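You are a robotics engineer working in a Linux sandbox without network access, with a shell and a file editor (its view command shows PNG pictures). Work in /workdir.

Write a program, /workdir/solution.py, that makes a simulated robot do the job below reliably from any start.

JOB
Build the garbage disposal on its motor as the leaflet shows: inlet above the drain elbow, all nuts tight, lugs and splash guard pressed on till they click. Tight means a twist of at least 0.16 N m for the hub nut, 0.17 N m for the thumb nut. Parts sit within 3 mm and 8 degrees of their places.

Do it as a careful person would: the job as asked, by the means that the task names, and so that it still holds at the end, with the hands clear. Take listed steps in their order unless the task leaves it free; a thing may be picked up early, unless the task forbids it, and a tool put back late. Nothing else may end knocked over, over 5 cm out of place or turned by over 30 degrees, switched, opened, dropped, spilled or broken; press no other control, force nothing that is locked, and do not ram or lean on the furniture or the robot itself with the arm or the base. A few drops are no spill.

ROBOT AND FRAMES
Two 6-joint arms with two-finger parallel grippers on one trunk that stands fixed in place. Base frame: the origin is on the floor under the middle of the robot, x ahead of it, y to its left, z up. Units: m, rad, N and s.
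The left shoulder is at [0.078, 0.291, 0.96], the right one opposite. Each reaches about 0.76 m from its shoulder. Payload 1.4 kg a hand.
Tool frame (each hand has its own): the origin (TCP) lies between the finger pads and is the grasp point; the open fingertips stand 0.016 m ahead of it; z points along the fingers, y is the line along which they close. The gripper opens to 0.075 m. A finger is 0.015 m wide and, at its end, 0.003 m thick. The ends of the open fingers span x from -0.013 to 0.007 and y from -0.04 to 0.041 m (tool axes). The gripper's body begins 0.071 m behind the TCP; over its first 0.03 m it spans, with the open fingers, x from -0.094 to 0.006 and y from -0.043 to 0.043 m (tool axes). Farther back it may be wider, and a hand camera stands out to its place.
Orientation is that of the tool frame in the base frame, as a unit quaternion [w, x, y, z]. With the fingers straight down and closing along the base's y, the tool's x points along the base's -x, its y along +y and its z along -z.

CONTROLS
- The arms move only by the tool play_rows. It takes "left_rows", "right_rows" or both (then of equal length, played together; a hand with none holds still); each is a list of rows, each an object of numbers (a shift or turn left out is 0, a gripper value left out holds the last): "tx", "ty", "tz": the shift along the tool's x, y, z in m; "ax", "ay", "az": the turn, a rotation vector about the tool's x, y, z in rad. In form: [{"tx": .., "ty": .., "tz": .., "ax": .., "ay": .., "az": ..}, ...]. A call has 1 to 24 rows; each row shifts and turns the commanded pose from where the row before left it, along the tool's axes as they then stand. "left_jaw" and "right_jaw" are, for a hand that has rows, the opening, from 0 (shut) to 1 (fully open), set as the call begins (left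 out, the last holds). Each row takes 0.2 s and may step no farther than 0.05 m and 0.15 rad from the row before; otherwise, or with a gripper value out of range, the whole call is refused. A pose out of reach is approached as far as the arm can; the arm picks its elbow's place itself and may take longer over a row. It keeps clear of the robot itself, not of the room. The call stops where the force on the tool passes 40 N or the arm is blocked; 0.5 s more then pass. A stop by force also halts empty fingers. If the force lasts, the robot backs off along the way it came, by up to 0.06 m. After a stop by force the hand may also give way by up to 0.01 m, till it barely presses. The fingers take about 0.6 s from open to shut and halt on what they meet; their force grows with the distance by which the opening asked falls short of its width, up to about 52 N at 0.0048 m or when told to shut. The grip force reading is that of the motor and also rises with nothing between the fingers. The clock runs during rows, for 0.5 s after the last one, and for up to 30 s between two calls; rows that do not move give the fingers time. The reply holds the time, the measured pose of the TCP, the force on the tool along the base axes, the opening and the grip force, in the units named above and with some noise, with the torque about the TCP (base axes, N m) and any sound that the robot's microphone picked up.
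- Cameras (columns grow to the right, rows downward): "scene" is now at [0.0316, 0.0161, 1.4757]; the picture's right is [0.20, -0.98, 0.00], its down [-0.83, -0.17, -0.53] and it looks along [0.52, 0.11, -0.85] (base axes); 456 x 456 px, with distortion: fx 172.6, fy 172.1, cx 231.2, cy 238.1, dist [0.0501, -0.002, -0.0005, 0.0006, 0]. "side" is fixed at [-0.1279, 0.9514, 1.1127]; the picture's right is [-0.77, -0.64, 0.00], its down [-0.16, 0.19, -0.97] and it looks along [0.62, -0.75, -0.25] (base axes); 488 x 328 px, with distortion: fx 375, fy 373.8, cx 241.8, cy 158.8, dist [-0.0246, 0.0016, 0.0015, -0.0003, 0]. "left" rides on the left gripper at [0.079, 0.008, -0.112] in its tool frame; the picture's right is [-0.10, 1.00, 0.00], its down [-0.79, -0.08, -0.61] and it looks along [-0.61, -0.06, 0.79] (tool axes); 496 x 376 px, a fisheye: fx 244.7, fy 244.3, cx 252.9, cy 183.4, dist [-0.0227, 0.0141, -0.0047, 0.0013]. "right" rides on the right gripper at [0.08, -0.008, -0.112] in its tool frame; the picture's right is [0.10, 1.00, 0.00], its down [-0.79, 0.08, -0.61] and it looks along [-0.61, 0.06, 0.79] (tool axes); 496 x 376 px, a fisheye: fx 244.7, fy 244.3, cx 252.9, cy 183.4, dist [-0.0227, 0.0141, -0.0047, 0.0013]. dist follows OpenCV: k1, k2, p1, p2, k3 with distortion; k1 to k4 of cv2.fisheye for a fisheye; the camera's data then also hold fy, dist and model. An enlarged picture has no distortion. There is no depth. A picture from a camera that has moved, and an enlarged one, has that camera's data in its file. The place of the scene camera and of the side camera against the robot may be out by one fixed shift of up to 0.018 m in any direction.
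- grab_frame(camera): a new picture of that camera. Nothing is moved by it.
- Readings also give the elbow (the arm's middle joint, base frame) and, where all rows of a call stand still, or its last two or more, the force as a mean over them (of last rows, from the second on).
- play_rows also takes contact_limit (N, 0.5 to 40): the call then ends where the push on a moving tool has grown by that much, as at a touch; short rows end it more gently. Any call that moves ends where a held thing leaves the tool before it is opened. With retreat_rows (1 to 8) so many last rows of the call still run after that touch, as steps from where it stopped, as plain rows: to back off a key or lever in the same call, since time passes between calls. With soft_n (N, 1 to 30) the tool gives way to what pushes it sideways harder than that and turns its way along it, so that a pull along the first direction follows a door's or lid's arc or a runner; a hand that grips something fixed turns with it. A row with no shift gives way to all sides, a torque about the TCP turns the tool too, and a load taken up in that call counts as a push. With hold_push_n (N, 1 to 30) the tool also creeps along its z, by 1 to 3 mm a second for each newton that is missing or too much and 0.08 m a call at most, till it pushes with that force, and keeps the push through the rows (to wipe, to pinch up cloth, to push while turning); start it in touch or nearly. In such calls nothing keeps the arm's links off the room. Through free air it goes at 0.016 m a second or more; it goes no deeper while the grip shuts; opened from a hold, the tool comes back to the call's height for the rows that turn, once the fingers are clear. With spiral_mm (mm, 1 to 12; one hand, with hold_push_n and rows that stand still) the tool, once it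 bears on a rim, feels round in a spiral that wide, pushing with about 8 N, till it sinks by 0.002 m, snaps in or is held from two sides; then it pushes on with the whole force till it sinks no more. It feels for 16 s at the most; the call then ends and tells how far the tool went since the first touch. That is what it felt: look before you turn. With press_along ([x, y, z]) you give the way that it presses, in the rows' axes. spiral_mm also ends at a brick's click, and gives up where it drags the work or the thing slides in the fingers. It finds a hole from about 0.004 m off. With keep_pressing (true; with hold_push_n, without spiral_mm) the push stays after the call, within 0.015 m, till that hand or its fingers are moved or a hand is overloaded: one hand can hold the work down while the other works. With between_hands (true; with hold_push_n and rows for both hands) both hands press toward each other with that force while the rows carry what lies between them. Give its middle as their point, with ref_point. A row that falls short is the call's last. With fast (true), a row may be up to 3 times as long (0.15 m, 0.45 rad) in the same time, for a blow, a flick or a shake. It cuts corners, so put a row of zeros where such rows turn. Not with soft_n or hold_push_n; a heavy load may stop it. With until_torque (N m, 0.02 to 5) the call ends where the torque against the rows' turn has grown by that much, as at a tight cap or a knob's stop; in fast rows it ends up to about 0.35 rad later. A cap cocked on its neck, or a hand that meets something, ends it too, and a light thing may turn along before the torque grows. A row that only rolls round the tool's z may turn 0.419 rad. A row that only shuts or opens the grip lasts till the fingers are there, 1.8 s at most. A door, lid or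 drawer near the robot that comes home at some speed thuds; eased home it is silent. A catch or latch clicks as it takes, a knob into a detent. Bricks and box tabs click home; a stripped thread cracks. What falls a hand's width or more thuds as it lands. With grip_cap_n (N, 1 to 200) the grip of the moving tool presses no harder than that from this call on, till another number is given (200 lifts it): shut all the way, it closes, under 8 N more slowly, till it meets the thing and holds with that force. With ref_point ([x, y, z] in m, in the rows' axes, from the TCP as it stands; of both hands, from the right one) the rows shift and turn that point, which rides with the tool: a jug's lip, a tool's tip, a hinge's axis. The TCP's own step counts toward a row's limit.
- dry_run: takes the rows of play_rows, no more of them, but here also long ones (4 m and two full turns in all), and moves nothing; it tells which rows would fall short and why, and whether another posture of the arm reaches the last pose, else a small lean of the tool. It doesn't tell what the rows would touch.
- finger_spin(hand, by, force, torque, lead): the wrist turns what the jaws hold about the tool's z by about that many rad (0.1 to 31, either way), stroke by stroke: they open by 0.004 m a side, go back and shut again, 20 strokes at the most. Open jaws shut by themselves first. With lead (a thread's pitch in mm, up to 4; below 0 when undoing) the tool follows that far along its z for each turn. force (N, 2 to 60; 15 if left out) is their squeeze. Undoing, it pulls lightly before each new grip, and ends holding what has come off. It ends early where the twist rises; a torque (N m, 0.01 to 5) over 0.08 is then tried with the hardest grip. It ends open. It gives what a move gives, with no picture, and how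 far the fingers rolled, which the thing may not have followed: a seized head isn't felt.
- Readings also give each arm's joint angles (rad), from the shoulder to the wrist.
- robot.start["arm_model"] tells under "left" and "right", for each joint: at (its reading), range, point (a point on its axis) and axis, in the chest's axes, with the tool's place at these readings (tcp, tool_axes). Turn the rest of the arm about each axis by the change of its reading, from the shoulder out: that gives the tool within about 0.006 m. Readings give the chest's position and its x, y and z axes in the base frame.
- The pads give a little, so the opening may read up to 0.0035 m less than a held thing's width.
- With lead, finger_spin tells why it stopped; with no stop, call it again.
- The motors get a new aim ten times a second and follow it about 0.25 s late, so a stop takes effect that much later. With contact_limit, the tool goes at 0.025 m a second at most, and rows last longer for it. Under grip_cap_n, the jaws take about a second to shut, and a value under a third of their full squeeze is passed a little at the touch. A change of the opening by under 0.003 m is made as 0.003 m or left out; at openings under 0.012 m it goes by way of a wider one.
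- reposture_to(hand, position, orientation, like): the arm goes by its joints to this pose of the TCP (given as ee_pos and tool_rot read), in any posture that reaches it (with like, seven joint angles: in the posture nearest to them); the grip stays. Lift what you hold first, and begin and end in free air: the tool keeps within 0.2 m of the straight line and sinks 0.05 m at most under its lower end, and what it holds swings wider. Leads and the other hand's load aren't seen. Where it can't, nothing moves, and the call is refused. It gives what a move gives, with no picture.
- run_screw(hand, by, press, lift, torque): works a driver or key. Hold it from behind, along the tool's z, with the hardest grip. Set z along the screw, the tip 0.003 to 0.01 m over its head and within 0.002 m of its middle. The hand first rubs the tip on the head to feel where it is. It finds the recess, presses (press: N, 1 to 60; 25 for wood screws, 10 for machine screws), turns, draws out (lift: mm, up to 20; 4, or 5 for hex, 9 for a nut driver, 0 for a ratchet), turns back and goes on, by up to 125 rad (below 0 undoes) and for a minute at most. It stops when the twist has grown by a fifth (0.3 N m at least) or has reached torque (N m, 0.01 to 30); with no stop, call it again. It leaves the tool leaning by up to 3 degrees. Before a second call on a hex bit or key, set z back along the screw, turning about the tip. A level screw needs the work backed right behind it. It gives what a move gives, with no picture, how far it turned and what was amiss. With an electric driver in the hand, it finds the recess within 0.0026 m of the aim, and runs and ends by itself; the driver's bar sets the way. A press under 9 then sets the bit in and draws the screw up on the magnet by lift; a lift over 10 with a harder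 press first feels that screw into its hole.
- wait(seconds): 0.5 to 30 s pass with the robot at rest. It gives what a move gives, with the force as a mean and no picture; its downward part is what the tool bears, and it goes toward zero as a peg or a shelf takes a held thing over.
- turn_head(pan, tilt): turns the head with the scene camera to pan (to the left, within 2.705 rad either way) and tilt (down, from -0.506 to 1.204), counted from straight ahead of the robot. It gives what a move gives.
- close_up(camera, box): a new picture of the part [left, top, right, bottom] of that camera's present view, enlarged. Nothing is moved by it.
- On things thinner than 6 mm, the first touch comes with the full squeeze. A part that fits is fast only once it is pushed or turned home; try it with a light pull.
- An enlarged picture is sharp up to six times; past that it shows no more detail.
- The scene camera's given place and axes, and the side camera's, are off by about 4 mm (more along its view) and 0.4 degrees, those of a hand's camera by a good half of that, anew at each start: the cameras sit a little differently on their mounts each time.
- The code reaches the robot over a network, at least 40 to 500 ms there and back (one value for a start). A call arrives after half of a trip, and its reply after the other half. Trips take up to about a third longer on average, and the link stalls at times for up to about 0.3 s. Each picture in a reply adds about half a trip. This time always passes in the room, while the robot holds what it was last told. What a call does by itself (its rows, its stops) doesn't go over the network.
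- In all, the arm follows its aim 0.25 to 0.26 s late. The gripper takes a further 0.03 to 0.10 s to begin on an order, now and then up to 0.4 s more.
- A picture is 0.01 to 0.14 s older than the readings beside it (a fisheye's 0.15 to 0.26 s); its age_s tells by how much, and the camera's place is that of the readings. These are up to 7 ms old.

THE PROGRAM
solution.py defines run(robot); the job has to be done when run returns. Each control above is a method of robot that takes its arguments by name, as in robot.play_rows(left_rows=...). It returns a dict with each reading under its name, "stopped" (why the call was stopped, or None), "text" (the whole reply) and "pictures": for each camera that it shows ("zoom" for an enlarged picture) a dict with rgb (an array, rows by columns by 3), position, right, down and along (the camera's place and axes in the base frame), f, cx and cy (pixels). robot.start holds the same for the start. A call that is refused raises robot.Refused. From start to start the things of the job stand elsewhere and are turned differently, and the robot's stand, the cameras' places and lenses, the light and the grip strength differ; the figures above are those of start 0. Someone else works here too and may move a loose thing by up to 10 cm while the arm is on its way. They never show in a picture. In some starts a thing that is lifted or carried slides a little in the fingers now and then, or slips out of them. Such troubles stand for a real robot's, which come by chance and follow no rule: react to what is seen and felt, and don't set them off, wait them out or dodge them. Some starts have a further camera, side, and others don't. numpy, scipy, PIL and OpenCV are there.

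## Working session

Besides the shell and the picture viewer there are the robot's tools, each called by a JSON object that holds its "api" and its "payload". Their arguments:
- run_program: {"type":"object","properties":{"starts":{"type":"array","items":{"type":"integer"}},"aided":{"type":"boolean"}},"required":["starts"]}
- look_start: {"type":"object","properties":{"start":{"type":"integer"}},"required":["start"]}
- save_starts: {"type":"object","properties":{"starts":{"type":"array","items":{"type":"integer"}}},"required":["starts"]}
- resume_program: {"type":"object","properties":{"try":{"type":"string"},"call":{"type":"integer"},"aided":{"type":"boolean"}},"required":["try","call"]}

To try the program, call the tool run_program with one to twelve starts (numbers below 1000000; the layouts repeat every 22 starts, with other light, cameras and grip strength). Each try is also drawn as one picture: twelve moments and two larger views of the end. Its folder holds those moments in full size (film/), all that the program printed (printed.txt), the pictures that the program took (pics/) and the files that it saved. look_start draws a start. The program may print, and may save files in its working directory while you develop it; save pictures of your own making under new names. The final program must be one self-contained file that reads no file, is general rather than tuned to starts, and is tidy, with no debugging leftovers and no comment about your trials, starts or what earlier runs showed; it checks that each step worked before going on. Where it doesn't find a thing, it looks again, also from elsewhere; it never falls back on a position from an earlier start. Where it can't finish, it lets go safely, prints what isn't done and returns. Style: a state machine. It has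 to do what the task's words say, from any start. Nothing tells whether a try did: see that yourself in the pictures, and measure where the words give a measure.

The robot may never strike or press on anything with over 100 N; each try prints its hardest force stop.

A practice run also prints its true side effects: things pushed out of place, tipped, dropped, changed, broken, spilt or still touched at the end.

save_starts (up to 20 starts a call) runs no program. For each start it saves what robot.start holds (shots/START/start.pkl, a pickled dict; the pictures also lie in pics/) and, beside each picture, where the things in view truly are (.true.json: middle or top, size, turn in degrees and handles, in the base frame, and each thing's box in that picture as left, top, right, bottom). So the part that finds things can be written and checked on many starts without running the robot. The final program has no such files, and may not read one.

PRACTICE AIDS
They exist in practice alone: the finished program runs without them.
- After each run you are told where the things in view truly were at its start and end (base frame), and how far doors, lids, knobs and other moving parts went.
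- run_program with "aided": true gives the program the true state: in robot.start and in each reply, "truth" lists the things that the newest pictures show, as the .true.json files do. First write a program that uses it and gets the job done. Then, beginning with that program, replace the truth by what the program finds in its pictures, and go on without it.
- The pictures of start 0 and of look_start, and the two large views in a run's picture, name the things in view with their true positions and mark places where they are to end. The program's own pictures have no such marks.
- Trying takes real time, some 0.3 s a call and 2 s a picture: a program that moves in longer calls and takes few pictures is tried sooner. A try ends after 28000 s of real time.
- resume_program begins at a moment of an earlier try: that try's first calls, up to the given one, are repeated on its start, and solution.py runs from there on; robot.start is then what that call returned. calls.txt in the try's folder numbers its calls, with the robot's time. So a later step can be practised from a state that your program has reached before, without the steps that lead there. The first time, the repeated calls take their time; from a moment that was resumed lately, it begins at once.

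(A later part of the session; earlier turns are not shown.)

```bash
cd /workdir; cat src/h_skills.py
```

```text
FOLDED = np.array([-0.22, 0.32, -0.1, 0, 0])


def unshaded(eye, X, things):
    """Which points of the table show from the point eye past the tall things."""
    clear = np.ones(len(X), bool)
    for thing in (t for t in things if t.name in PIPES):
        for height in np.array([0.2, 0.55, 0.9]) * thing.kind.height:
            passing = X + (eye - X) * height / (eye[2] - TABLE_Z)
            clear &= norm((passing - thing.at)[:, :2]) > thing.kind.foot + 0.015
    return clear


def in_sight(eye, X):
    """Which points a hand's camera at the pose eye has near and in view beside its fingers."""
    x, y, z = apply(inv(eye), X).T
    return (np.abs(x) < 0.9 * z) & (y < -0.12 * z) & (y > -0.8 * z) & (z < 0.6)


def lookouts(arm, obstacles, fence, rolls=(-1.2, -0.6, 0, 0.6, 1.2)):
    """Poses in free air from which the hand's camera overlooks the table."""
    poses = [pose(arm.base + radius * heading(swing) + 0.04 * UP, tool_axes(swing, tilt) @ rot(2, roll))
             for swing in np.arange(-1.2, 1.3, 0.2) for roll in rolls
             for radius, tilt in ((0.22, 0), (0.3, 0), (0.3, 0.35), (0.37, 0.1), (0.45, 0.4), (0.54, 0.7))]
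    return [T for T in poses if (T[0, 3] > 0.24 or T[1, 3] * arm.side > 0.28) and arm.spare(T) > 0.012
            and depth_inside(fence, hand_ends(T)).min() > 0
            and obstacles.room(T, FULL_GAP) > 0.039 and obstacles.elbow_room(arm, arm.model.angles(T)[0]) > 0.03]


def as_held(arm, goal):
    """A goal for the held thing, turned by as much as the thing is turned in the fingers."""
    return goal @ flat(0, 0, 0, yaw_of(arm.grip.T @ arm.hold))


# ---------------------------------------------------------------- handling things

class Bench:
    """The arms, the head, what is known of the things, and the basic ways to find and move them."""

    def __init__(self, robot):
        self.head, self.arms = Head(robot), [Arm(robot, name) for name in SIDES]
        self.things, self.hull = [], None

    def named(self, name):
        return [t for t in self.things if t.name == name]

    @property
    def motor(self):
        return self.named('motor')[0]

    def others(self, *left_out):
        return [t for t in self.things if t not in left_out]

    def missing(self):
        return [name for name, count in COUNTS.items() for _ in range(count - len(self.named(name)))]

    def planner(self, thing, *left_out):
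        return Planner(self.arms, thing, self.others(*left_out))

    # ---- getting about

    @property
    def fence(self):
        """An outline within which a hand meets no wall: over the robot's platform, and round the parts' place."""
        X = [(x, y) for x in PLATFORM[:, 0] for y in PLATFORM[:, 1] + (0.06, -0.06)]
        if self.hull is not None:
            X += [p + 0.21 * heading(a)[:2] for p in self.hull for a in np.arange(12) * np.pi / 6]
        return outline_of(X)

    def travel(self, arm, goal, gap=None):
        """Takes the hand to the goal through free air."""
        postures = way_to(arm, goal, Obstacles(self.others(arm.held)), max(gap or 0, arm.gap), self.fence)
        arm.follow(postures, 0.048, gap, after=1)
        note('travel', arm.name, len(postures), goal, apart(goal, arm.T))  #DBG
        miss = apart(arm.model.true_pose(postures[-1]), arm.T)
        if norm(miss[:3]) > 0.03 or norm(miss[3:]) > 3 * DEG:
            note('RESTART')  #DBG
            arm.restart()
            arm.follow(postures[-1:], after=1)

    def stow(self, *arms):
        """Folds arms away, as far to their sides as the fence allows; tells whether one had to move."""
        moved = False
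        for arm in arms:
            homes = [np.r_[swing * arm.side, FOLDED] for swing in (1.45, 1.05, 0.65, 0.3)]
            home = next((a for a in homes if depth_inside(self.fence, chain(a, arm.side)[0][3]) > 0), homes[-1])
            if np.abs(arm.angles - home).max() > 0.15:
                self.travel(arm, arm.model.true_pose(home))
                moved = True
        return moved

    def reach(self, arm, goal, gap=None):
        self.stow(*(other for other in self.arms if other is not arm))
        self.travel(arm, goal, gap)

    # ---- finding things

    def outline_table(self):
        """Notes the outline within which things have been seen to stand on the table."""
        X = [t.at[:2] + t.kind.foot * heading(a)[:2] for t in self.things if t.name != 'leaflet' for a in range(7)]
        self.hull = outline_of(X if self.hull is None else [*X, *self.hull])

    def survey(self):
        """Checks the known things and seeks the missing ones with the scene camera."""
        self.stow(*self.arms)
        wide, first = self.head.wide_view(), self.hull is None
        bare = self.head.bare = self.head.find_table(wide)
        if not self.named('leaflet'):
            self.things += self.head.find_leaflet(wide)
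        view = self.head.table_view(bare)
        for thing in [t for t in self.things if t.loose and all(t is not arm.held for arm in self.arms)]:
            if self.is_gone(view, thing):
                self.things.remove(thing)
        self.things += search(view, self.missing(), bare, self.things, self.head.table)
        note('survey', self.missing()); shot(view, [t.solid for t in self.things], 'survey')  #DBG
        if len(self.things) < 4:
            raise Setback('too few of the parts show')
        if first:
            self.head.straighten(view, self.things)
        self.outline_table()

    def is_gone(self, view, thing):
        """Whether the view shows a thing's place clearly, and the thing is not there."""
        mesh, others = thing.kind.mesh, [t.solid for t in self.others(thing)] + [PLATFORM_SOLID]
        fit = locate(view, mesh, thing.T, spread((2, 2, 0.5), (0.2, 0.2, 3)), others)
        note('still there', thing.name, fit.score, fit.points)  #DBG
        return (fit.score < 0.45 and fit.points > 0.7 * len(outline(view, mesh, thing.T)[0])
                and table_around(view, thing, self.head.table, others) is not None)

    def comb(self, X, weight, views):
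        """Seeks the missing things with the hands' cameras, first on the weightiest of the table's points."""
        obstacles = Obstacles(self.things)
        posts = [(arm, T, in_sight(T @ arm.mount, X) & unshaded((T @ arm.mount)[:3, 3], X, self.things))
                 for arm in self.arms if arm.trusted and not arm.held for T in lookouts(arm, obstacles, self.fence)]
        for _ in range(views if posts else 0):
            arm, T, seen = max(posts, key=lambda post: weight[post[2]].sum())
            if not self.missing() or weight[seen].sum() < 1:
                break
            self.reach(arm, T, FULL_GAP)
            arm.find_self(self.things)
            while self.missing() and weight[seen].sum() > 0.5:
                near = norm(X[seen, None] - X) < 0.1
                middle = X[seen][np.argmax(near @ (weight * seen))]
                region = seen & (norm(X - middle) < 0.1)
                view = arm.close_view(middle, 0.17)
                table = table_colour(view, X[norm(X - middle) < 0.17])
                self.things += search(view, self.missing(), X[region], self.things, table, arm.own_solids(), 0.03)
                note('comb', arm.name, middle, weight[region].sum(), self.missing()); shot(view, [t.solid for t in self.things], 'comb')  #DBG
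                weight = weight * ~region
        self.outline_table()

    def find_motor(self):
        """Measures the motor's place anew with the scene camera."""
        self.stow(*self.arms)
        motor, mesh = self.motor, self.assembly()
        view = self.head.close_view(apply(motor.T, mesh.middle), 0.22)
        for shift, turn in ((10, 20), (40, 60)):
            fit = locate(view, mesh, motor.T, spread((shift, shift, 0.5), (0.2, 0.2, 7)), (),
                         np.arange(-turn, turn + 1, 10) * DEG)
            note('motor', fit.score, fit.points, apart(fit.T, motor.T)); shot(view, [(mesh, fit.T)], 'motor')  #DBG
            if fit.score > 0.55:
                motor.T = level(fit.T, TABLE_Z)
                return
        raise Setback('the motor does not show', motor)

    def assembly(self, left_out=None):
        """The motor with what can be seen of the fitted parts, as one mesh in the motor's frame."""
        parts = [t for t in self.others(left_out) if t.on]
        if any(t.name == 'hopper' for t in parts):
            parts = [t for t in parts if t.name not in ('seal', 'turntable', 'lug', 'hub nut', 'grind ring')]
        return joined([(t.kind.mesh, inv(self.motor.T) @ t.T) for t in [self.motor, *parts]])

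    # ---- seeing with the hand

    def sight(self, arm, thing):
        """The pose of a thing as this hand's camera sees it."""
        kind = thing.kind
        view = arm.close_view(apply(thing.T, kind.mesh.middle), kind.mesh.radius + 0.012)
        cov = carried(arm.model.doubt(arm.angles), arm.T[:3, 3], thing.at) + spread((3, 3, 0), (0, 0, 4))
        yaws = all_yaws(kind) - kind.period / 2 if 0 < kind.period < 1.1 else (0,)
        others = arm.own_solids() + [t.solid for t in self.others(thing) if norm((t.at - thing.at)[:2]) < 0.2]
        fit = locate(view, kind.mesh, thing.T, cov, others, yaws)
        note('sight', thing.name, fit.score, fit.points, apart(fit.T, thing.T)); shot(view, [(kind.mesh, fit.T)], 'sight ' + thing.name, others)  #DBG
        if fit.score < 0.42:
            raise Setback('the %s is not where it was' % thing.name, thing)
        turn = yaw_of(inv(thing.T) @ fit.T)
        return fit.T @ flat(0, 0, 0, wrap(turn, kind.period or 1e-9) - turn)

    def measure_hold(self, arm):
        """Measures how the thing sits in the fingers; tells how far that is from what was thought."""
        mesh, load, T = arm.held.mesh, arm.load, arm.T
        view = arm.close_view(apply(load, mesh.middle), mesh.radius + 0.01)
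        others = arm.own_solids() + [t.solid for t in self.others(arm.held) if t.name in PIPES]
        if len(outline(view, mesh, load, others)[0]) < 0.5 * len(outline(view, mesh, load, arm.own_solids())[0]):
            note('hold hidden')  #DBG
            return 0.0
        axes = np.kron(np.eye(2), T[:3, :3])
        fits = []
        for shift, turn in ((2, 3), (5, 8)):
            cov = axes @ spread((shift, 0.4, shift), (turn / 2, turn, turn)) @ axes.T
            fits.append(locate(view, mesh, load, carried(cov, apply(T, (0, 0, 0.01)), load[:3, 3]), others))
            if fits[-1].score > 0.6:
                break
        fit = fits[0] if fits[0].score > fits[-1].score - 0.05 else fits[-1]
        note('hold', arm.held.name, fit.score, fit.points, len(fits), axes.T @ apart(fit.T, load)); shot(view, [(mesh, fit.T)], 'hold ' + arm.held.name, others)  #DBG
        if fit.score < (0.33 if fit is fits[0] else 0.45):
            raise Setback('the %s does not show in the fingers' % arm.held.name)
        if arm.held.kind.period == 0 and arm.held.squash == 1:
            fit.T = fit.T @ flat(0, 0, 0, yaw_of(inv(fit.T) @ load))
        arm.hold = inv(T) @ fit.T
        return norm(apart(fit.T, load)[:2])

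    # ---- taking and leaving

    def hover(self, arm, thing, grip):
        """Brings the open hand over a thing for the grip; gives the thing's pose as the hand sees it."""
        self.reach(arm, raised(thing.T @ grip.T, grip.over + 0.025), max(grip.width + 0.014, 0.036))
        arm.find_self(self.things)
        seen = self.sight(arm, thing)
        if arm.spare(seen @ grip.T) < -MM or norm(apart(seen, thing.T)[:2]) > 0.02:
            thing.T = level(seen, thing.T[2, 3])
            raise Setback('the %s is not as handy as it seemed' % thing.name)
        return seen

    def descend(self, arm, grip, seen, opening):
        """Lowers the hand to the grip on a thing that it has seen at a pose."""
        T = seen @ grip.T
        arm.arrive(raised(T, grip.over + 0.005), gap=opening)
        arm.settle(T, 0)
        note('at grasp', apart(arm.T, T))  #DBG
        if norm(apart(arm.T, T)[:3]) > 3.5 * MM:
            arm.arrive(T, 2)

    def grasp(self, arm, thing, grip):
        """Shuts the fingers on a thing; gives its pose in the tool frame."""
        seen = self.hover(arm, thing, grip)
        self.descend(arm, grip, seen, grip.width + 0.014)
        arm.jaws(0, thing.kind.squeeze)
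        note('gap', arm.gap, apart(arm.T, seen @ grip.T))  #DBG
        if not max(grip.width - 0.007, 0.0015) < arm.gap < grip.width + 0.004:
            raise Setback('the fingers missed the %s' % thing.name, thing)
        hold = inv(arm.T) @ seen
        hold[1, 3] = inv(grip.T)[1, 3]
        return hold

    def pick(self, arm, thing, grip):
        hold = self.grasp(arm, thing, grip)
        if thing.name == 'seal':
            thing.squash = (arm.gap + MM) / grip.width
            hold = hold @ flat(0, 0, 0, bearing(inv(hold)[:3, 1]) - np.pi / 2)
        arm.held, arm.hold, arm.grip = thing, hold, grip
        arm.shift((0.035 if thing.at[2] < TABLE_Z + 0.02 else 0.05) * UP, step=0.012)
        self.measure_hold(arm)

    def let_go(self, arm, room=0.006):
        thing = arm.held
        thing.T, thing.squash, arm.held = arm.load, 1.0, None
        arm.jaws(arm.grip.width + room)
        arm.shift((arm.grip.over + 0.025) * UP, step=0.015)

    def put_down(self, arm, goal):
        thing = arm.held
        self.travel(arm, raised(goal, 0.03) @ inv(arm.hold))
        arm.find_self(self.things)
        with contextlib.suppress(Setback):
            self.measure_hold(arm)
        arm.arrive(raised(goal, 0.008) @ inv(arm.hold))
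        arm.jiggle(raised(goal, 0.008) @ inv(arm.hold), raised(goal, -0.006) @ inv(arm.hold))
        self.let_go(arm, 0.012)
        thing.T = level(thing.T, TABLE_Z)
        thing.T = level(self.sight(arm, thing), TABLE_Z)

    def draw(self, tow):
        """Draws a thing over the table by an ear, which is lifted a little so that the thing slides lightly.
        The pull is raised or eased, leg by leg, as the hand lags behind its aim or runs ahead of it."""
        arm, thing = tow.arm, tow.thing
        lift, pull = (15.0, 6.0) if thing.name == 'motor' else (1.0, 1.0)
        hold = self.grasp(arm, thing, tow.grip)
        poses = [T @ inv(tow.path[0]) @ arm.T for T in tow.path]
        way = poses[-1][:3, 3] - poses[0][:3, 3]
        way /= norm(way)
        for leg in [poses[:1]] + [poses[n:n + 2] for n in range(1, len(poses), 2)] + 4 * [poses[-1:]]:
            forces = [up * UP + pull * way for up in np.linspace(lift, 0, 16)]
            force = next((force for force in forces if arm.give(leg[-1], force) < MOST_GIVE), forces[-1])
            arm.follow([arm.pushing(T, force) for T in leg], 0.011, after=1)
            lag = (leg[-1][:3, 3] - arm.T[:3, 3]) @ way
            note('  leg', pull, force[2], arm.give(leg[-1], force), apart(arm.T, leg[-1]), arm.force / 1e3)  #DBG
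            if leg[-1] is poses[-1] and lag < 0.008:
                break
            pull = np.clip(pull + 130 * lag, 0, 20)
        thing.T = level(arm.T @ hold, TABLE_Z)
        note('drawn', apart(thing.T, tow.path[-1]), arm.force / 1e3)  #DBG
        arm.move(thing.T @ inv(hold), step=0.012, after=1)
        arm.jaws(tow.grip.width + 0.014)
        arm.shift((tow.grip.over + 0.025) * UP, step=0.015)
        thing.T = level(self.sight(arm, thing), TABLE_Z)
```

```bash
cd /workdir; head -330 src/i_job.py
```

```text
# ---------------------------------------------------------------- fitting parts

class Seat:
    """A step of the leaflet: a part's place on its carrier (mm), and the turn after which the place repeats (0: any).
    The fit begins at the height entry over the place, and the fingers leave the part at the height rest."""

    def __init__(self, name, at, period, entry, rest=0, pitch=0, carrier='motor'):
        self.name, self.carrier, self.T = name, carrier, flat(*(np.array(at) * MM))
        self.period, self.entry, self.rest, self.pitch = period * DEG, entry * MM, rest * MM, pitch * MM
        self.part, self.done, self.clicked = None, False, False
        self.turned = self.presses = self.looks = 0

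    def holds(self, off):
        """Whether a part that is off its place by this pose is home, or is on its way there if it isn't done."""
        slack = 0 if self.done else self.rest if self.pitch else self.entry * (self.name in PRESSING)
        return (norm(off[:2, 3]) < 3 * MM and off[2, 3] < 3.5 * MM + slack and abs(wrap(yaw_of(off), self.period or 1e-9)) < 7 * DEG
                and lean_of(off) < (12 if slack else 5) * DEG)


def leaflet_steps():
    return [Seat('seal', (0, 0, 126), 0, 36, rest=19),
            Seat('turntable', (0, 0, 136), 0, 26),
            *[Seat('lug', (k * PIN_RADIUS, 0, 4), 180, 10, carrier='turntable') for k in (1, -1)],
            Seat('hub nut', (0, 0, 152), 0, 10, rest=7, pitch=1.25),
            Seat('grind ring', (0, 0, 126), 0, 15),
            Seat('gasket', (0, 0, 140), 0, 19, rest=17),
            Seat('hopper', (0, 0, 149), 360, 16),
            *[Seat('thumb nut', ear / MM + 155 * UP, 0, 10, rest=6, pitch=1.0) for ear in EARS],
            Seat('mounting ring', (0, 0, 211), 120, 22),
            Seat('splash guard', (0, 0, 219), 0, 14),
            Seat('stopper', (0, 0, 222), 0, 17, rest=3)]


PRESSING = {name: [Grip(radius * heading(a), a, tilt * DEG, height, 0, gap)
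                   for a in np.arange(0, 360, 15) * DEG for tilt in (0, 8, 15, 22, 30, 38)]
            for name, radius, height, gap in (('seal', 0, 10, 18), ('lug', 0, 12, 0), ('splash guard', 15, 20, 75))}
TIGHT_TWIST = 0.42


class Workshop(Bench):
    """The ways to fit a part to the seat that is at hand."""

    def __init__(self, robot):
        super().__init__(robot)
        self.seats, self.seat = leaflet_steps(), None

    @property
    def carrier(self):
        return self.named(self.seat.carrier)[0]

    @property
    def place(self):
        return self.carrier.T @ self.seat.T

    def see_place(self, arm, part=None):
        """A view of the seat, the place as it shows there, and the solids that may hide a part in it. A part that
        is on the seat already is not gone by."""
        motor, mesh, carrier = self.motor, self.assembly(part), self.carrier
        hiding = [(part.kind.mesh, level(part.T, self.place[2, 3]))] if part else []
        focus = (self.place[:3, 3] + np.r_[motor.at[:2], self.place[2, 3]]) / 2 + (self.seat.entry - 0.015) * UP
        view = arm.close_view(focus, 0.12 if self.seat.name == 'hopper' else 0.095)
        others = arm.own_solids() + ([(arm.held.mesh, arm.load)] if arm.held else [])
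        cov = carried(arm.model.doubt(arm.angles) * 2, arm.T[:3, 3], motor.at) + spread((2, 2, 0), (0, 0, 1))
        mesh.middle, mesh.radius = apply(inv(motor.T), focus), 0.06
        fit = locate(view, mesh, motor.T, cov, others + hiding, tries=2)
        note('assembly', fit.score, fit.points, apart(fit.T @ pose(mesh.middle), motor.T @ pose(mesh.middle))); shot(view, [(mesh, fit.T)] + ([(arm.held.mesh, arm.load)] if arm.held else []), 'assembly', arm.own_solids())  #DBG
        if fit.score < 0.35:
            raise Setback('the motor is not where it was', motor)
        seen = fit.T @ inv(motor.T) @ carrier.T
        if carrier is not motor:
            turn = locate(view, carrier.kind.mesh, seen, spread(0.3, (0.2, 0.2, 5)),
                          others + [(motor.kind.mesh, fit.T), *hiding], np.array([0, -8, 8]) * DEG)
            note('carrier', turn.score, apart(turn.T, seen))  #DBG
            if turn.score > 0.4:
                carrier.T, seen = carrier.T @ flat(0, 0, 0, yaw_of(inv(seen) @ turn.T)), turn.T
        return view, seen @ self.seat.T, others + [(mesh, fit.T)]

    def see_part(self, arm, part):
        """The part's pose against its place on the seat, as the hand sees it (None if it isn't near)."""
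        seat = self.seat
        view, place, others = self.see_place(arm, part)
        guess = place @ flat(0, 0, seat.rest / 2 * bool(seat.pitch), yaw_of(inv(self.place) @ part.T))
        yaws = all_yaws(part.kind) if seat.pitch else (0,)
        fit = locate(view, part.kind.mesh, guess, spread((1, 1, 5), (2, 2, 6)), others, yaws)
        if fit.score < 0.55:
            wider = locate(view, part.kind.mesh, raised(guess, seat.entry / 2), spread(7, 8), others, yaws)
            fit = wider if wider.score > fit.score + 0.1 else fit
        note('part', part.name, fit.score, fit.points, apart(fit.T, place @ flat(0, 0, 0, yaw_of(inv(place) @ guess)))); shot(view, [(part.kind.mesh, fit.T)], 'part', others)  #DBG
        return inv(place) @ fit.T if fit.score > 0.35 else None

    def line_up(self, arm, height):
        """Brings the held part to a height right over its place; gives the pose in which it is to end."""
        for attempt in range(7):
            place = self.see_place(arm)[1]
            turn = yaw_of(inv(place) @ arm.load)
            goal = place @ flat(0, 0, 0, turn - wrap(turn, self.seat.period or 1e-9))
            miss = apart(raised(goal, height), arm.load)
            note('miss', miss)  #DBG
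            if attempt == 6 or (norm(miss[:2]) < (0.4 + 0.06 * attempt) * MM and abs(miss[2]) < 2 * MM
                                and norm(miss[3:]) < (0.8 + 0.1 * attempt) * DEG):
                return goal
            arm.settle(raised(goal, height) @ inv(arm.hold), 0.8 if attempt == 0 else 0.5)

    def sink(self, arm, goal):
        """Lowers the held part onto its seat, first just past the entry; tells whether it went down."""
        seat = self.seat
        stages = [(seat.entry - 0.010, seat.entry - 0.003)] * (seat.entry - seat.rest > 0.012)
        for aim, enough in stages + [(seat.rest - 0.005, seat.rest + (0.002 if seat.pitch else 0.0035))]:
            for more in (0, 0.003):
                now = raised(goal, arm.load[2, 3] - goal[2, 3])
                arm.jiggle(now @ inv(arm.hold), raised(goal, aim - more) @ inv(arm.hold))
                note('  sink to', (aim - more) * 1e3, apart(arm.load, goal), arm.force / 1e3)  #DBG
                if arm.load[2, 3] - goal[2, 3] < enough:
                    break
            else:
                return False
        return True

    def push(self, arm, T):
        """Pushes straight down at T, harder and harder till it clicks or the arm can do no more."""
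        most = 20 * MOST_GIVE / arm.give(T, -20 * UP, False)
        forces = [*np.arange(10, most - 1, 4), *(most * np.array([1, 1.06, 1.12] if not arm.held else [1]))]
        with contextlib.suppress(Setback):
            for force in (force for force in forces if force < 37):
                arm.follow([arm.pushing(T, -force * UP)], 0.008, after=2)
                note('push', force, most, apart(arm.T, T), arm.force / 1e3)  #DBG
                if arm.clicked or arm.force[2] > 32:
                    break
        arm.move(T, step=0.015)

    def showing(self, eye, part):
        """The share of a part that shows from the camera pose eye, past the motor and the hopper."""
        view = View(np.zeros((1, 1, 3)), eye, 300.0, 0, 0)
        solids = [t.solid for t in self.others(part) if t.name in PIPES]
        return 1 - hidden(view, apply(part.T, part.kind.points), solids).mean()


class Wrench:
    """An arm that turns a nut by a grip, with strokes from the heading first down to last."""

    def __init__(self, arm, grip, first, last, seat):
        self.arm, self.grip, self.first, self.last, self.seat = arm, grip, first, last, seat
        self.axis = None

    @property
    def yaw(self):
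        middle = (self.first + self.last) / 2
        return middle + wrap(yaw_of(self.arm.T @ inv(self.grip.T)) - middle)

    def at(self, yaw, down=0.0):
        height = max(self.seat.rest - self.seat.turned * self.seat.pitch / (2 * np.pi), 0)
        return raised(flat(*self.axis, yaw), height - down) @ self.grip.T

    def swing(self, yaw, down=0.0, fast=True, **options):
        yaws = np.linspace(self.yaw, yaw, 2 + int(abs(yaw - self.yaw) / (0.33 if fast else 0.14)))
        return self.arm.move(*[self.at(y, down) for y in yaws[1:]], step=0.05, fast=fast, **options)

    def open_at(self, yaw):
        self.swing(yaw, gap=0.036, before=1, learn=0.5)
        note('  back', apart(self.arm.T, self.at(yaw)))  #DBG

    def stroke(self, down=MM, wary=False):
        """Shuts on the nut and turns it to the end of the range; tells whether it ran freely."""
        start = self.yaw
        free = self.swing(self.last, down, not wary, gap=0, before=2, grip_cap_n=25,
                          **({'until_torque': 0.15} if wary else {}))
        self.seat.turned += start - self.yaw
        note('  turn', self.seat.turned, apart(self.arm.T, self.at(self.yaw)), self.arm.gap, self.arm.twist, free)  #DBG
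        if self.arm.gap < self.grip.width - 0.005:
            raise Setback('the fingers lost the %s' % self.seat.name)
        return free and self.arm.twist < 0.24

    def tighten(self, yaw):
        """Turns the nut in small steps with the hardest grip; tells whether its twist got high enough."""
        self.open_at(yaw)
        self.arm.arrive(self.at(yaw))
        self.arm.jaws(0)
        twists = [0.0]
        for aim in np.arange(yaw, max(yaw - 1.0, self.last - 0.1), -3.5 * DEG)[1:]:
            self.arm.move(self.at(aim), after=1)
            twists.append(self.arm.twist)
            note('  twist', self.arm.twist, apart(self.arm.T, self.at(aim)), self.arm.gap)  #DBG
            if min(twists[-2:]) > TIGHT_TWIST - 0.06 and twists[-1] > TIGHT_TWIST:
                break
        self.seat.turned += yaw - self.yaw
        self.arm.move(self.at(self.yaw))
        self.arm.jaws(0.036)
        return np.mean(sorted(twists)[-3:]) > TIGHT_TWIST - 0.1


# ---------------------------------------------------------------- the state machine

class Job(Workshop):
    """Each state is a method that gives the next one. A setback in any of them leads to recover."""

    def __init__(self, robot):
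        super().__init__(robot)
        self.transfer = self.tow = self.arm = self.wrench = self.trouble = None
        self.setbacks = self.detours = self.tows = 0

    def run(self, state):
        while state:
            checkpoint(self, state)  #DBG
            try:
                state = state()
            except Setback as setback:
                print('Setback: %s.' % setback)
                note('SETBACK', setback)  #DBG
                self.trouble, self.setbacks = setback, self.setbacks + 1
                state = self.recover if self.setbacks < 20 else self.finish

    def start(self):
        for arm in self.arms:
            arm.find_fingers() or arm.find_fingers()
        self.survey()
        for _ in range(3):
            if self.missing() and self.stow(*self.arms):
                self.survey()
        return self.calibrate

    def calibrate(self):
        """Each hand looks at the parts from a few places, to learn where it truly is."""
        parts = [t for t in self.things if t.name != 'leaflet']
        X, sizes = np.array([t.at for t in parts]), np.array([t.kind.radius + 0.02 for t in parts])
        for arm in (arm for arm in self.arms if not arm.trusted):
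            sightings = 0
            for roll in (0, -0.6, 0.6, -1.2, 1.2):
                posts = lookouts(arm, Obstacles(self.things), self.fence, (roll,))
                if posts and sightings < 3:
                    self.reach(arm, max(posts, key=lambda T: sizes @ in_sight(T @ arm.mount, X)), FULL_GAP)
                    sightings += arm.find_self(self.things)
            arm.trusted = sightings >= 2
        if not any(arm.trusted for arm in self.arms):
            raise Setback('neither hand sees the parts')
        return self.hunt if self.missing() else self.choose

    def review(self):
        self.survey()
        if not any(arm.trusted for arm in self.arms):
            return self.calibrate
        return self.hunt if self.missing() else self.choose

    def hunt(self):
        """The hands' cameras seek what the scene camera has not found, first where that one sees no bare table."""
        X = grid(0.02)
        X = X[(depth_inside(self.hull, X) > -0.2) & (reach_to(X) < 0.82) & (platform_gap(X) > 0.02)]
        X = X[[not any(overlap(Thing('lug', pose(p)), t) for t in self.things if not t.on) for p in X]]
        unseen = ~unshaded(self.head.T[:3, 3], X, self.things) | (norm(X[:, None] - self.head.bare).min(1) > 0.012)
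        weight = (0.1 + unseen) * np.exp(np.minimum(depth_inside(self.hull, X), 0) / 0.06)
        if self.trouble and self.trouble.thing:
            weight += np.exp(-(norm((X - self.trouble.thing.at)[:, :2]) / 0.1) ** 2)
        self.comb(X, weight, 8)
        if self.missing():
            self.setbacks += 5
            raise Setback('the %s cannot be found' % self.missing()[0])
        return self.choose

    def choose(self):
        self.seat = next((seat for seat in self.seats if not seat.done), None)
        if self.seat is None or self.detours > 30:
            return self.finish
        if self.seat.part:
            return self.revisit
        return self.make_room if self.tows < 3 else self.plan

    def make_room(self):
        """Draws the motor into easy reach if it stands too far away, and clears its site of parts in the way."""
        tow = self.tow = plan_tow(self.arms, self.motor, self.things, self.hull, 1 + 3 * self.tows)
        note('tow', tow.arm and tow.arm.name, tow.grip and round(tow.grip.floor / MM), tow.path[0], tow.path[-1], [t.name for t in tow.blocking])  #DBG
        if tow.blocking:
            if self.clear_away(tow.blocking, tow.path[-1], [Thing('motor', T) for T in tow.path[::-3]]):
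                return self.move_aside
            for thing in tow.blocking:
                thing.stuck = True
            return self.make_room
        if tow.arm:
            self.tows += 1
            return self.pull
        self.tows = 3
        return self.choose

    def clear_away(self, things, site, reserved):
        """Plans to set the handiest of the things aside, clear of the reserved places and handy to the site."""
        arms = [min((arm for arm in self.arms if arm.trusted), key=lambda arm: norm(arm.base - site[:3, 3]))]

        def transfer(thing):
            later = Planner(arms, thing, self.others(self.motor) + grown(site, thing))
            return set_aside(self.planner(thing), free_spots(thing, self.things + reserved, self.hull, arms),
                             lambda T: min(later.ease(T), 20))

        self.transfer = cheapest(map(transfer, things))
        return self.transfer is not None

    def pull(self):
        self.detours += 1
        self.draw(self.tow)
        if self.tow.thing is self.motor:
            self.find_motor()
        return self.choose

    def plan(self):
        """Finds the best way to bring a part to the seat: straight there, or by way of a free place on the table."""
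        seat, place = self.seat, raised(self.place, self.seat.rest)

        def onward(planner, source):
            def slant(arm, goal):
                return (seat.name == 'turntable') * np.sin(yaw_of(goal) - bearing(goal[:3, 3] - arm.base)) ** 2
            return planner.best(source, turns(place, seat.period), seat.entry + 0.015 - seat.rest, 8 * MM, slant,
                                (24 if seat.name == 'hopper' else 90) * DEG)

        def relay(planner):
            arms = sorted(planner.arms, key=lambda arm: norm(arm.base - place[:3, 3]))[:1] + planner.near(planner.thing.T)
            return set_aside(planner, free_spots(planner.thing, self.things, self.hull, arms),
                             lambda T: 1.5 + getattr(onward(planner, T), 'cost', np.inf))

        planners = [self.planner(t) for t in self.named(seat.name) if t.loose]
        direct = self.transfer = cheapest(onward(planner, planner.thing.T) for planner in planners)
        if direct is None or direct.cost > 5:
            self.transfer = cheapest([direct, *(relay(p) for p in planners if p.can_take(p.thing.T))])
        note('plan', seat.name, direct and direct.cost, self.transfer and (self.transfer.arm.name, round(self.transfer.grip.tilt / DEG), round(self.transfer.cost, 1), self.transfer is direct))  #DBG
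        if self.transfer:
            return self.fetch if self.transfer is direct else self.move_aside
        for planner in (p for p in planners if not p.can_take(p.thing.T)):
            part = planner.thing
            self.tow = plan_draw(planner)
            if self.tow:
                return self.pull
            near = [t for t in self.others(part) if t.loose and norm(t.at - part.at) < 0.3]
```

```bash
cd /workdir; tail -n +331 src/i_job.py
```

```text
            if self.clear_away([t for t in near if self.planner(part, t).can_take(part.T)], self.motor.T, [part]):
                return self.move_aside
        self.setbacks += 5
        raise Setback('no hand can bring the %s to its place' % seat.name)

    def move_aside(self):
        transfer = self.transfer
        self.detours += 1
        self.pick(transfer.arm, transfer.thing, transfer.grip)
        self.put_down(transfer.arm, as_held(transfer.arm, transfer.goal))
        return self.choose

    def fetch(self):
        transfer, seat = self.transfer, self.seat
        arm, grip, goal = transfer.arm, transfer.grip, transfer.goal
        if seat.pitch:
            goal, self.wrench = self.first_stroke(transfer)
        self.pick(arm, transfer.thing, grip)
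        self.travel(arm, raised(as_held(arm, goal), seat.entry + 0.015 - seat.rest) @ inv(arm.hold))
        arm.find_self(self.things)
        self.measure_hold(arm)
        self.arm = arm
        return self.insert

    def first_stroke(self, transfer):
        """A pose for a nut on its thread from which the same grip can give it a first turn, with the wrench for it."""
        arm, grip, axis = transfer.arm, transfer.grip, transfer.goal[:3, 3]
        obstacles = Obstacles(self.others(transfer.thing))

        def cost(yaw):
            return awkwardness(arm, flat(*axis, yaw) @ grip.T, 0.036, 0.02, obstacles)

        starts = [(cost(yaw) - min(yaw - last, 2) / 2, flat(*axis, yaw), Wrench(arm, grip, first, last, self.seat))
                  for first, last in roll_ranges(arm, axis, grip, obstacles) for yaw in np.arange(last + 0.2, first, 0.1)]
        starts.append((cost(yaw_of(transfer.goal)) + 1, transfer.goal, None))
        return min(starts, key=lambda start: start[0])[1:]

    def insert(self):
        arm, seat = self.arm, self.seat
        for attempt in range(5):
            goal = self.line_up(arm, seat.entry + 0.004)
            if self.measure_hold(arm) > 0.7 * MM and attempt % 2 == 0:
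                continue
            arm.clicked = False
            if self.sink(arm, goal):
                break
            arm.move(raised(goal, seat.entry + 0.007) @ inv(arm.hold), step=0.008)
            self.measure_hold(arm)
        else:
            raise Setback('the %s does not go onto its seat' % seat.name)
        part = seat.part = arm.held
        seat.turned = seat.presses = seat.looks = 0
        part.fit_on(self.carrier)
        if seat.name == 'lug':
            self.push(arm, goal @ inv(arm.hold))
        if seat.pitch and self.wrench:
            self.wrench.axis = goal[:3, 3]
            self.wrench.stroke(down=0.004)
        self.let_go(arm)
        seat.clicked = arm.clicked
        return self.inspect

    def revisit(self):
        """Goes to look at the part on the seat, from another side than before."""
        part, obstacles = self.seat.part, Obstacles(self.things)

        def cost(view):
            arm, T = view
            alike = arm is self.arm and norm(apart(T, arm.T)[3:]) < 0.6
            return (awkwardness(arm, T, FULL_GAP, 0.02, obstacles) + np.arccos(-T[2, 2]) + 2 * alike
                    - 6 * self.showing(T @ arm.mount, part))

        views = [(arm, pose(part.at + (part.kind.height + rise) * UP, tool_axes(bearing(part.at - arm.base), tilt) @ rot(2, roll)))
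                 for arm in self.arms if arm.trusted for tilt in (0.1, 0.35, 0.6) for roll in (-1.6, -0.8, 0, 0.8, 1.6)
                 for rise in (0.03, 0.06)]
        self.arm, T = min(views, key=cost)
        self.reach(self.arm, T, FULL_GAP)
        return self.inspect

    def inspect(self):
        """Checks that the part sits in its place, and goes on to fasten it if it has to be fastened."""
        arm, seat, part = self.arm, self.seat, self.seat.part
        seat.looks += 1
        off = None
        if self.showing(arm.T @ arm.mount, part) > 0.25 or seat.looks > 1:
            off = self.see_part(arm, part)
        if off is None or not seat.holds(off):
            if seat.looks < 3:
                return self.revisit
            part.fit_on(None)
            seat.part, seat.done = None, False
            if off is None:
                raise Setback('the %s is not on its seat' % seat.name, part)
            part.T = self.place @ off
            raise Setback('the %s sits badly' % seat.name)
        seat.looks = 0
        part.T = self.place @ flat(0, 0, 0, yaw_of(off))
        if seat.pitch and not seat.done:
            part.T = raised(part.T, np.clip(off[2, 3], 0, seat.rest))
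            return self.screw
        if off[2, 3] > 2.5 * MM if seat.name == 'seal' else seat.name in PRESSING and not seat.clicked:
            part.T = raised(part.T, max(off[2, 3], 0))
            return self.press
        seat.done = True
        return self.choose

    def press(self):
        """Presses the part home with the fingertips."""
        seat, part = self.seat, self.seat.part
        seat.presses += 1
        if seat.presses > 4:
            self.setbacks += 20
            raise Setback('the %s does not go home' % seat.name)
        obstacles = Obstacles(self.others(part))

        def cost(option):
            arm, grip = option
            T = part.T @ grip.T
            return awkwardness(arm, T, grip.width, 0.03, obstacles) + 100 * arm.give(T, -20 * UP, False) + grip.blame

        arm, grip = min(((arm, grip) for arm in self.arms if arm.trusted for grip in PRESSING[seat.name]), key=cost)
        self.arm, arm.clicked = arm, False
        grip.blame += 1.5
        self.reach(arm, raised(part.T @ grip.T, 0.03), max(grip.width, 0.036))
        top = self.see_place(arm, part)[1] @ inv(self.place) @ part.T @ grip.T
        home = raised(top, self.place[2, 3] - part.at[2])
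        arm.arrive(raised(top, 0.006), gap=grip.width)
        arm.jiggle(raised(top, 0.006), raised(home, -0.005))
        if seat.name != 'seal':
            self.push(arm, home)
        arm.move(raised(top, 0.03), gap=max(grip.width, 0.036))
        seat.clicked = arm.clicked
        return self.inspect

    def screw(self):
        """Runs the nut down its thread, stroke by stroke, till it binds."""
        seat, nut = self.seat, self.seat.part
        obstacles = Obstacles(self.others(nut))
        strokes = [Wrench(arm, *best_stroke(arm, self.place[:3, 3], nut.kind, obstacles), seat)
                   for arm in self.arms if arm.trusted]
        wrench = self.wrench = max(strokes, key=lambda w: w.first - w.last + 0.3 * (w.arm is self.arm))
        note('wrench', wrench.arm.name, wrench.grip and wrench.grip.tilt / DEG, wrench.first - wrench.last)  #DBG
        if wrench.first - wrench.last < 0.5:
            self.setbacks += 20
            raise Setback('no hand has room to turn the %s' % seat.name)
        arm = self.arm = wrench.arm
        wrench.axis = self.place[:3, 3]
        yaw = min(np.arange(wrench.last, wrench.first, 0.1),
                  key=lambda y: awkwardness(arm, wrench.at(y), 0.036, 0.03, obstacles))
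        self.reach(arm, raised(wrench.at(yaw), wrench.grip.over + 0.015), 0.036)
        wrench.axis = self.see_place(arm)[1][:3, 3]
        arm.arrive(raised(wrench.at(yaw), wrench.grip.over + 0.005))
        arm.settle(wrench.at(yaw), 0)
        return self.run_down

    def run_down(self):
        seat, wrench = self.seat, self.wrench
        whole = 2 * np.pi * seat.rest / seat.pitch
        while seat.turned < 1.8 * whole:
            wrench.open_at(wrench.first)
            if not wrench.stroke(wary=seat.turned + wrench.first - wrench.last > whole - 4):
                return self.tighten
        seat.part.fit_on(None)
        seat.part = None
        raise Setback('the %s does not take on its thread' % seat.name)

    def tighten(self):
        seat, wrench = self.seat, self.wrench
        period = seat.part.kind.period
        yaw = wrench.yaw + period * np.floor((min(wrench.first, (wrench.first + wrench.last) / 2 + 0.9) - wrench.yaw) / period)
        if not wrench.tighten(yaw):
            return self.run_down
        seat.done = True
        self.arm.shift((wrench.grip.over + 0.025) * UP, step=0.015)
        seat.part.T = self.place
        return self.inspect

    def recover(self):
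        """Frees the hands, forgets what may have moved, and goes on to look over the table."""
        thing = self.trouble.thing
        if self.transfer:
            self.transfer.grip.blame += 1.5
        for arm in self.arms:
            if arm.held and arm.held.on:
                self.let_go(arm)
            elif arm.T[2, 3] < TABLE_Z + 0.25:
                if not arm.held:
                    arm.jaws(min(arm.gap + 0.012, FULL_GAP))
                arm.move(raised(arm.T, 0.04), step=0.015)
        if thing and thing.name == 'motor' and any(t.on for t in self.things):
            self.find_motor()
        elif thing in self.things and not thing.on:
            self.things.remove(thing)
        for arm in self.arms:
            self.unload(arm)
        return self.review

    def unload(self, arm):
        """Puts what the hand holds on a free place of the table."""
        if arm.held:
            planner = self.planner(arm.held)
            goals = [T for spot in free_spots(arm.held, self.things, self.hull, [arm]) for T in turns(flat(*spot), 0)]
            goal = min(goals, key=lambda T: planner.rate(arm, T @ arm.grip.T, arm.grip.width + 0.012, 0.03, 0))
            self.put_down(arm, as_held(arm, goal))

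    def finish(self):
        """Empties the hands, takes them clear, and tells what is not done."""
        for arm in self.arms:
            with contextlib.suppress(Setback):
                self.let_go(arm) if arm.held and arm.held.on else self.unload(arm)
            with contextlib.suppress(Setback):
                if not arm.held:
                    arm.jaws(max(arm.gap, 0.036))
                self.stow(arm)
        left = [seat.name for seat in self.seats if not seat.done]
        print('Not done: %s.' % ', '.join(left) if left else 'The disposal is built.')
        note('END', left)  #DBG


def run(robot):
    job = Job(robot)
    job.run(job.start)
```

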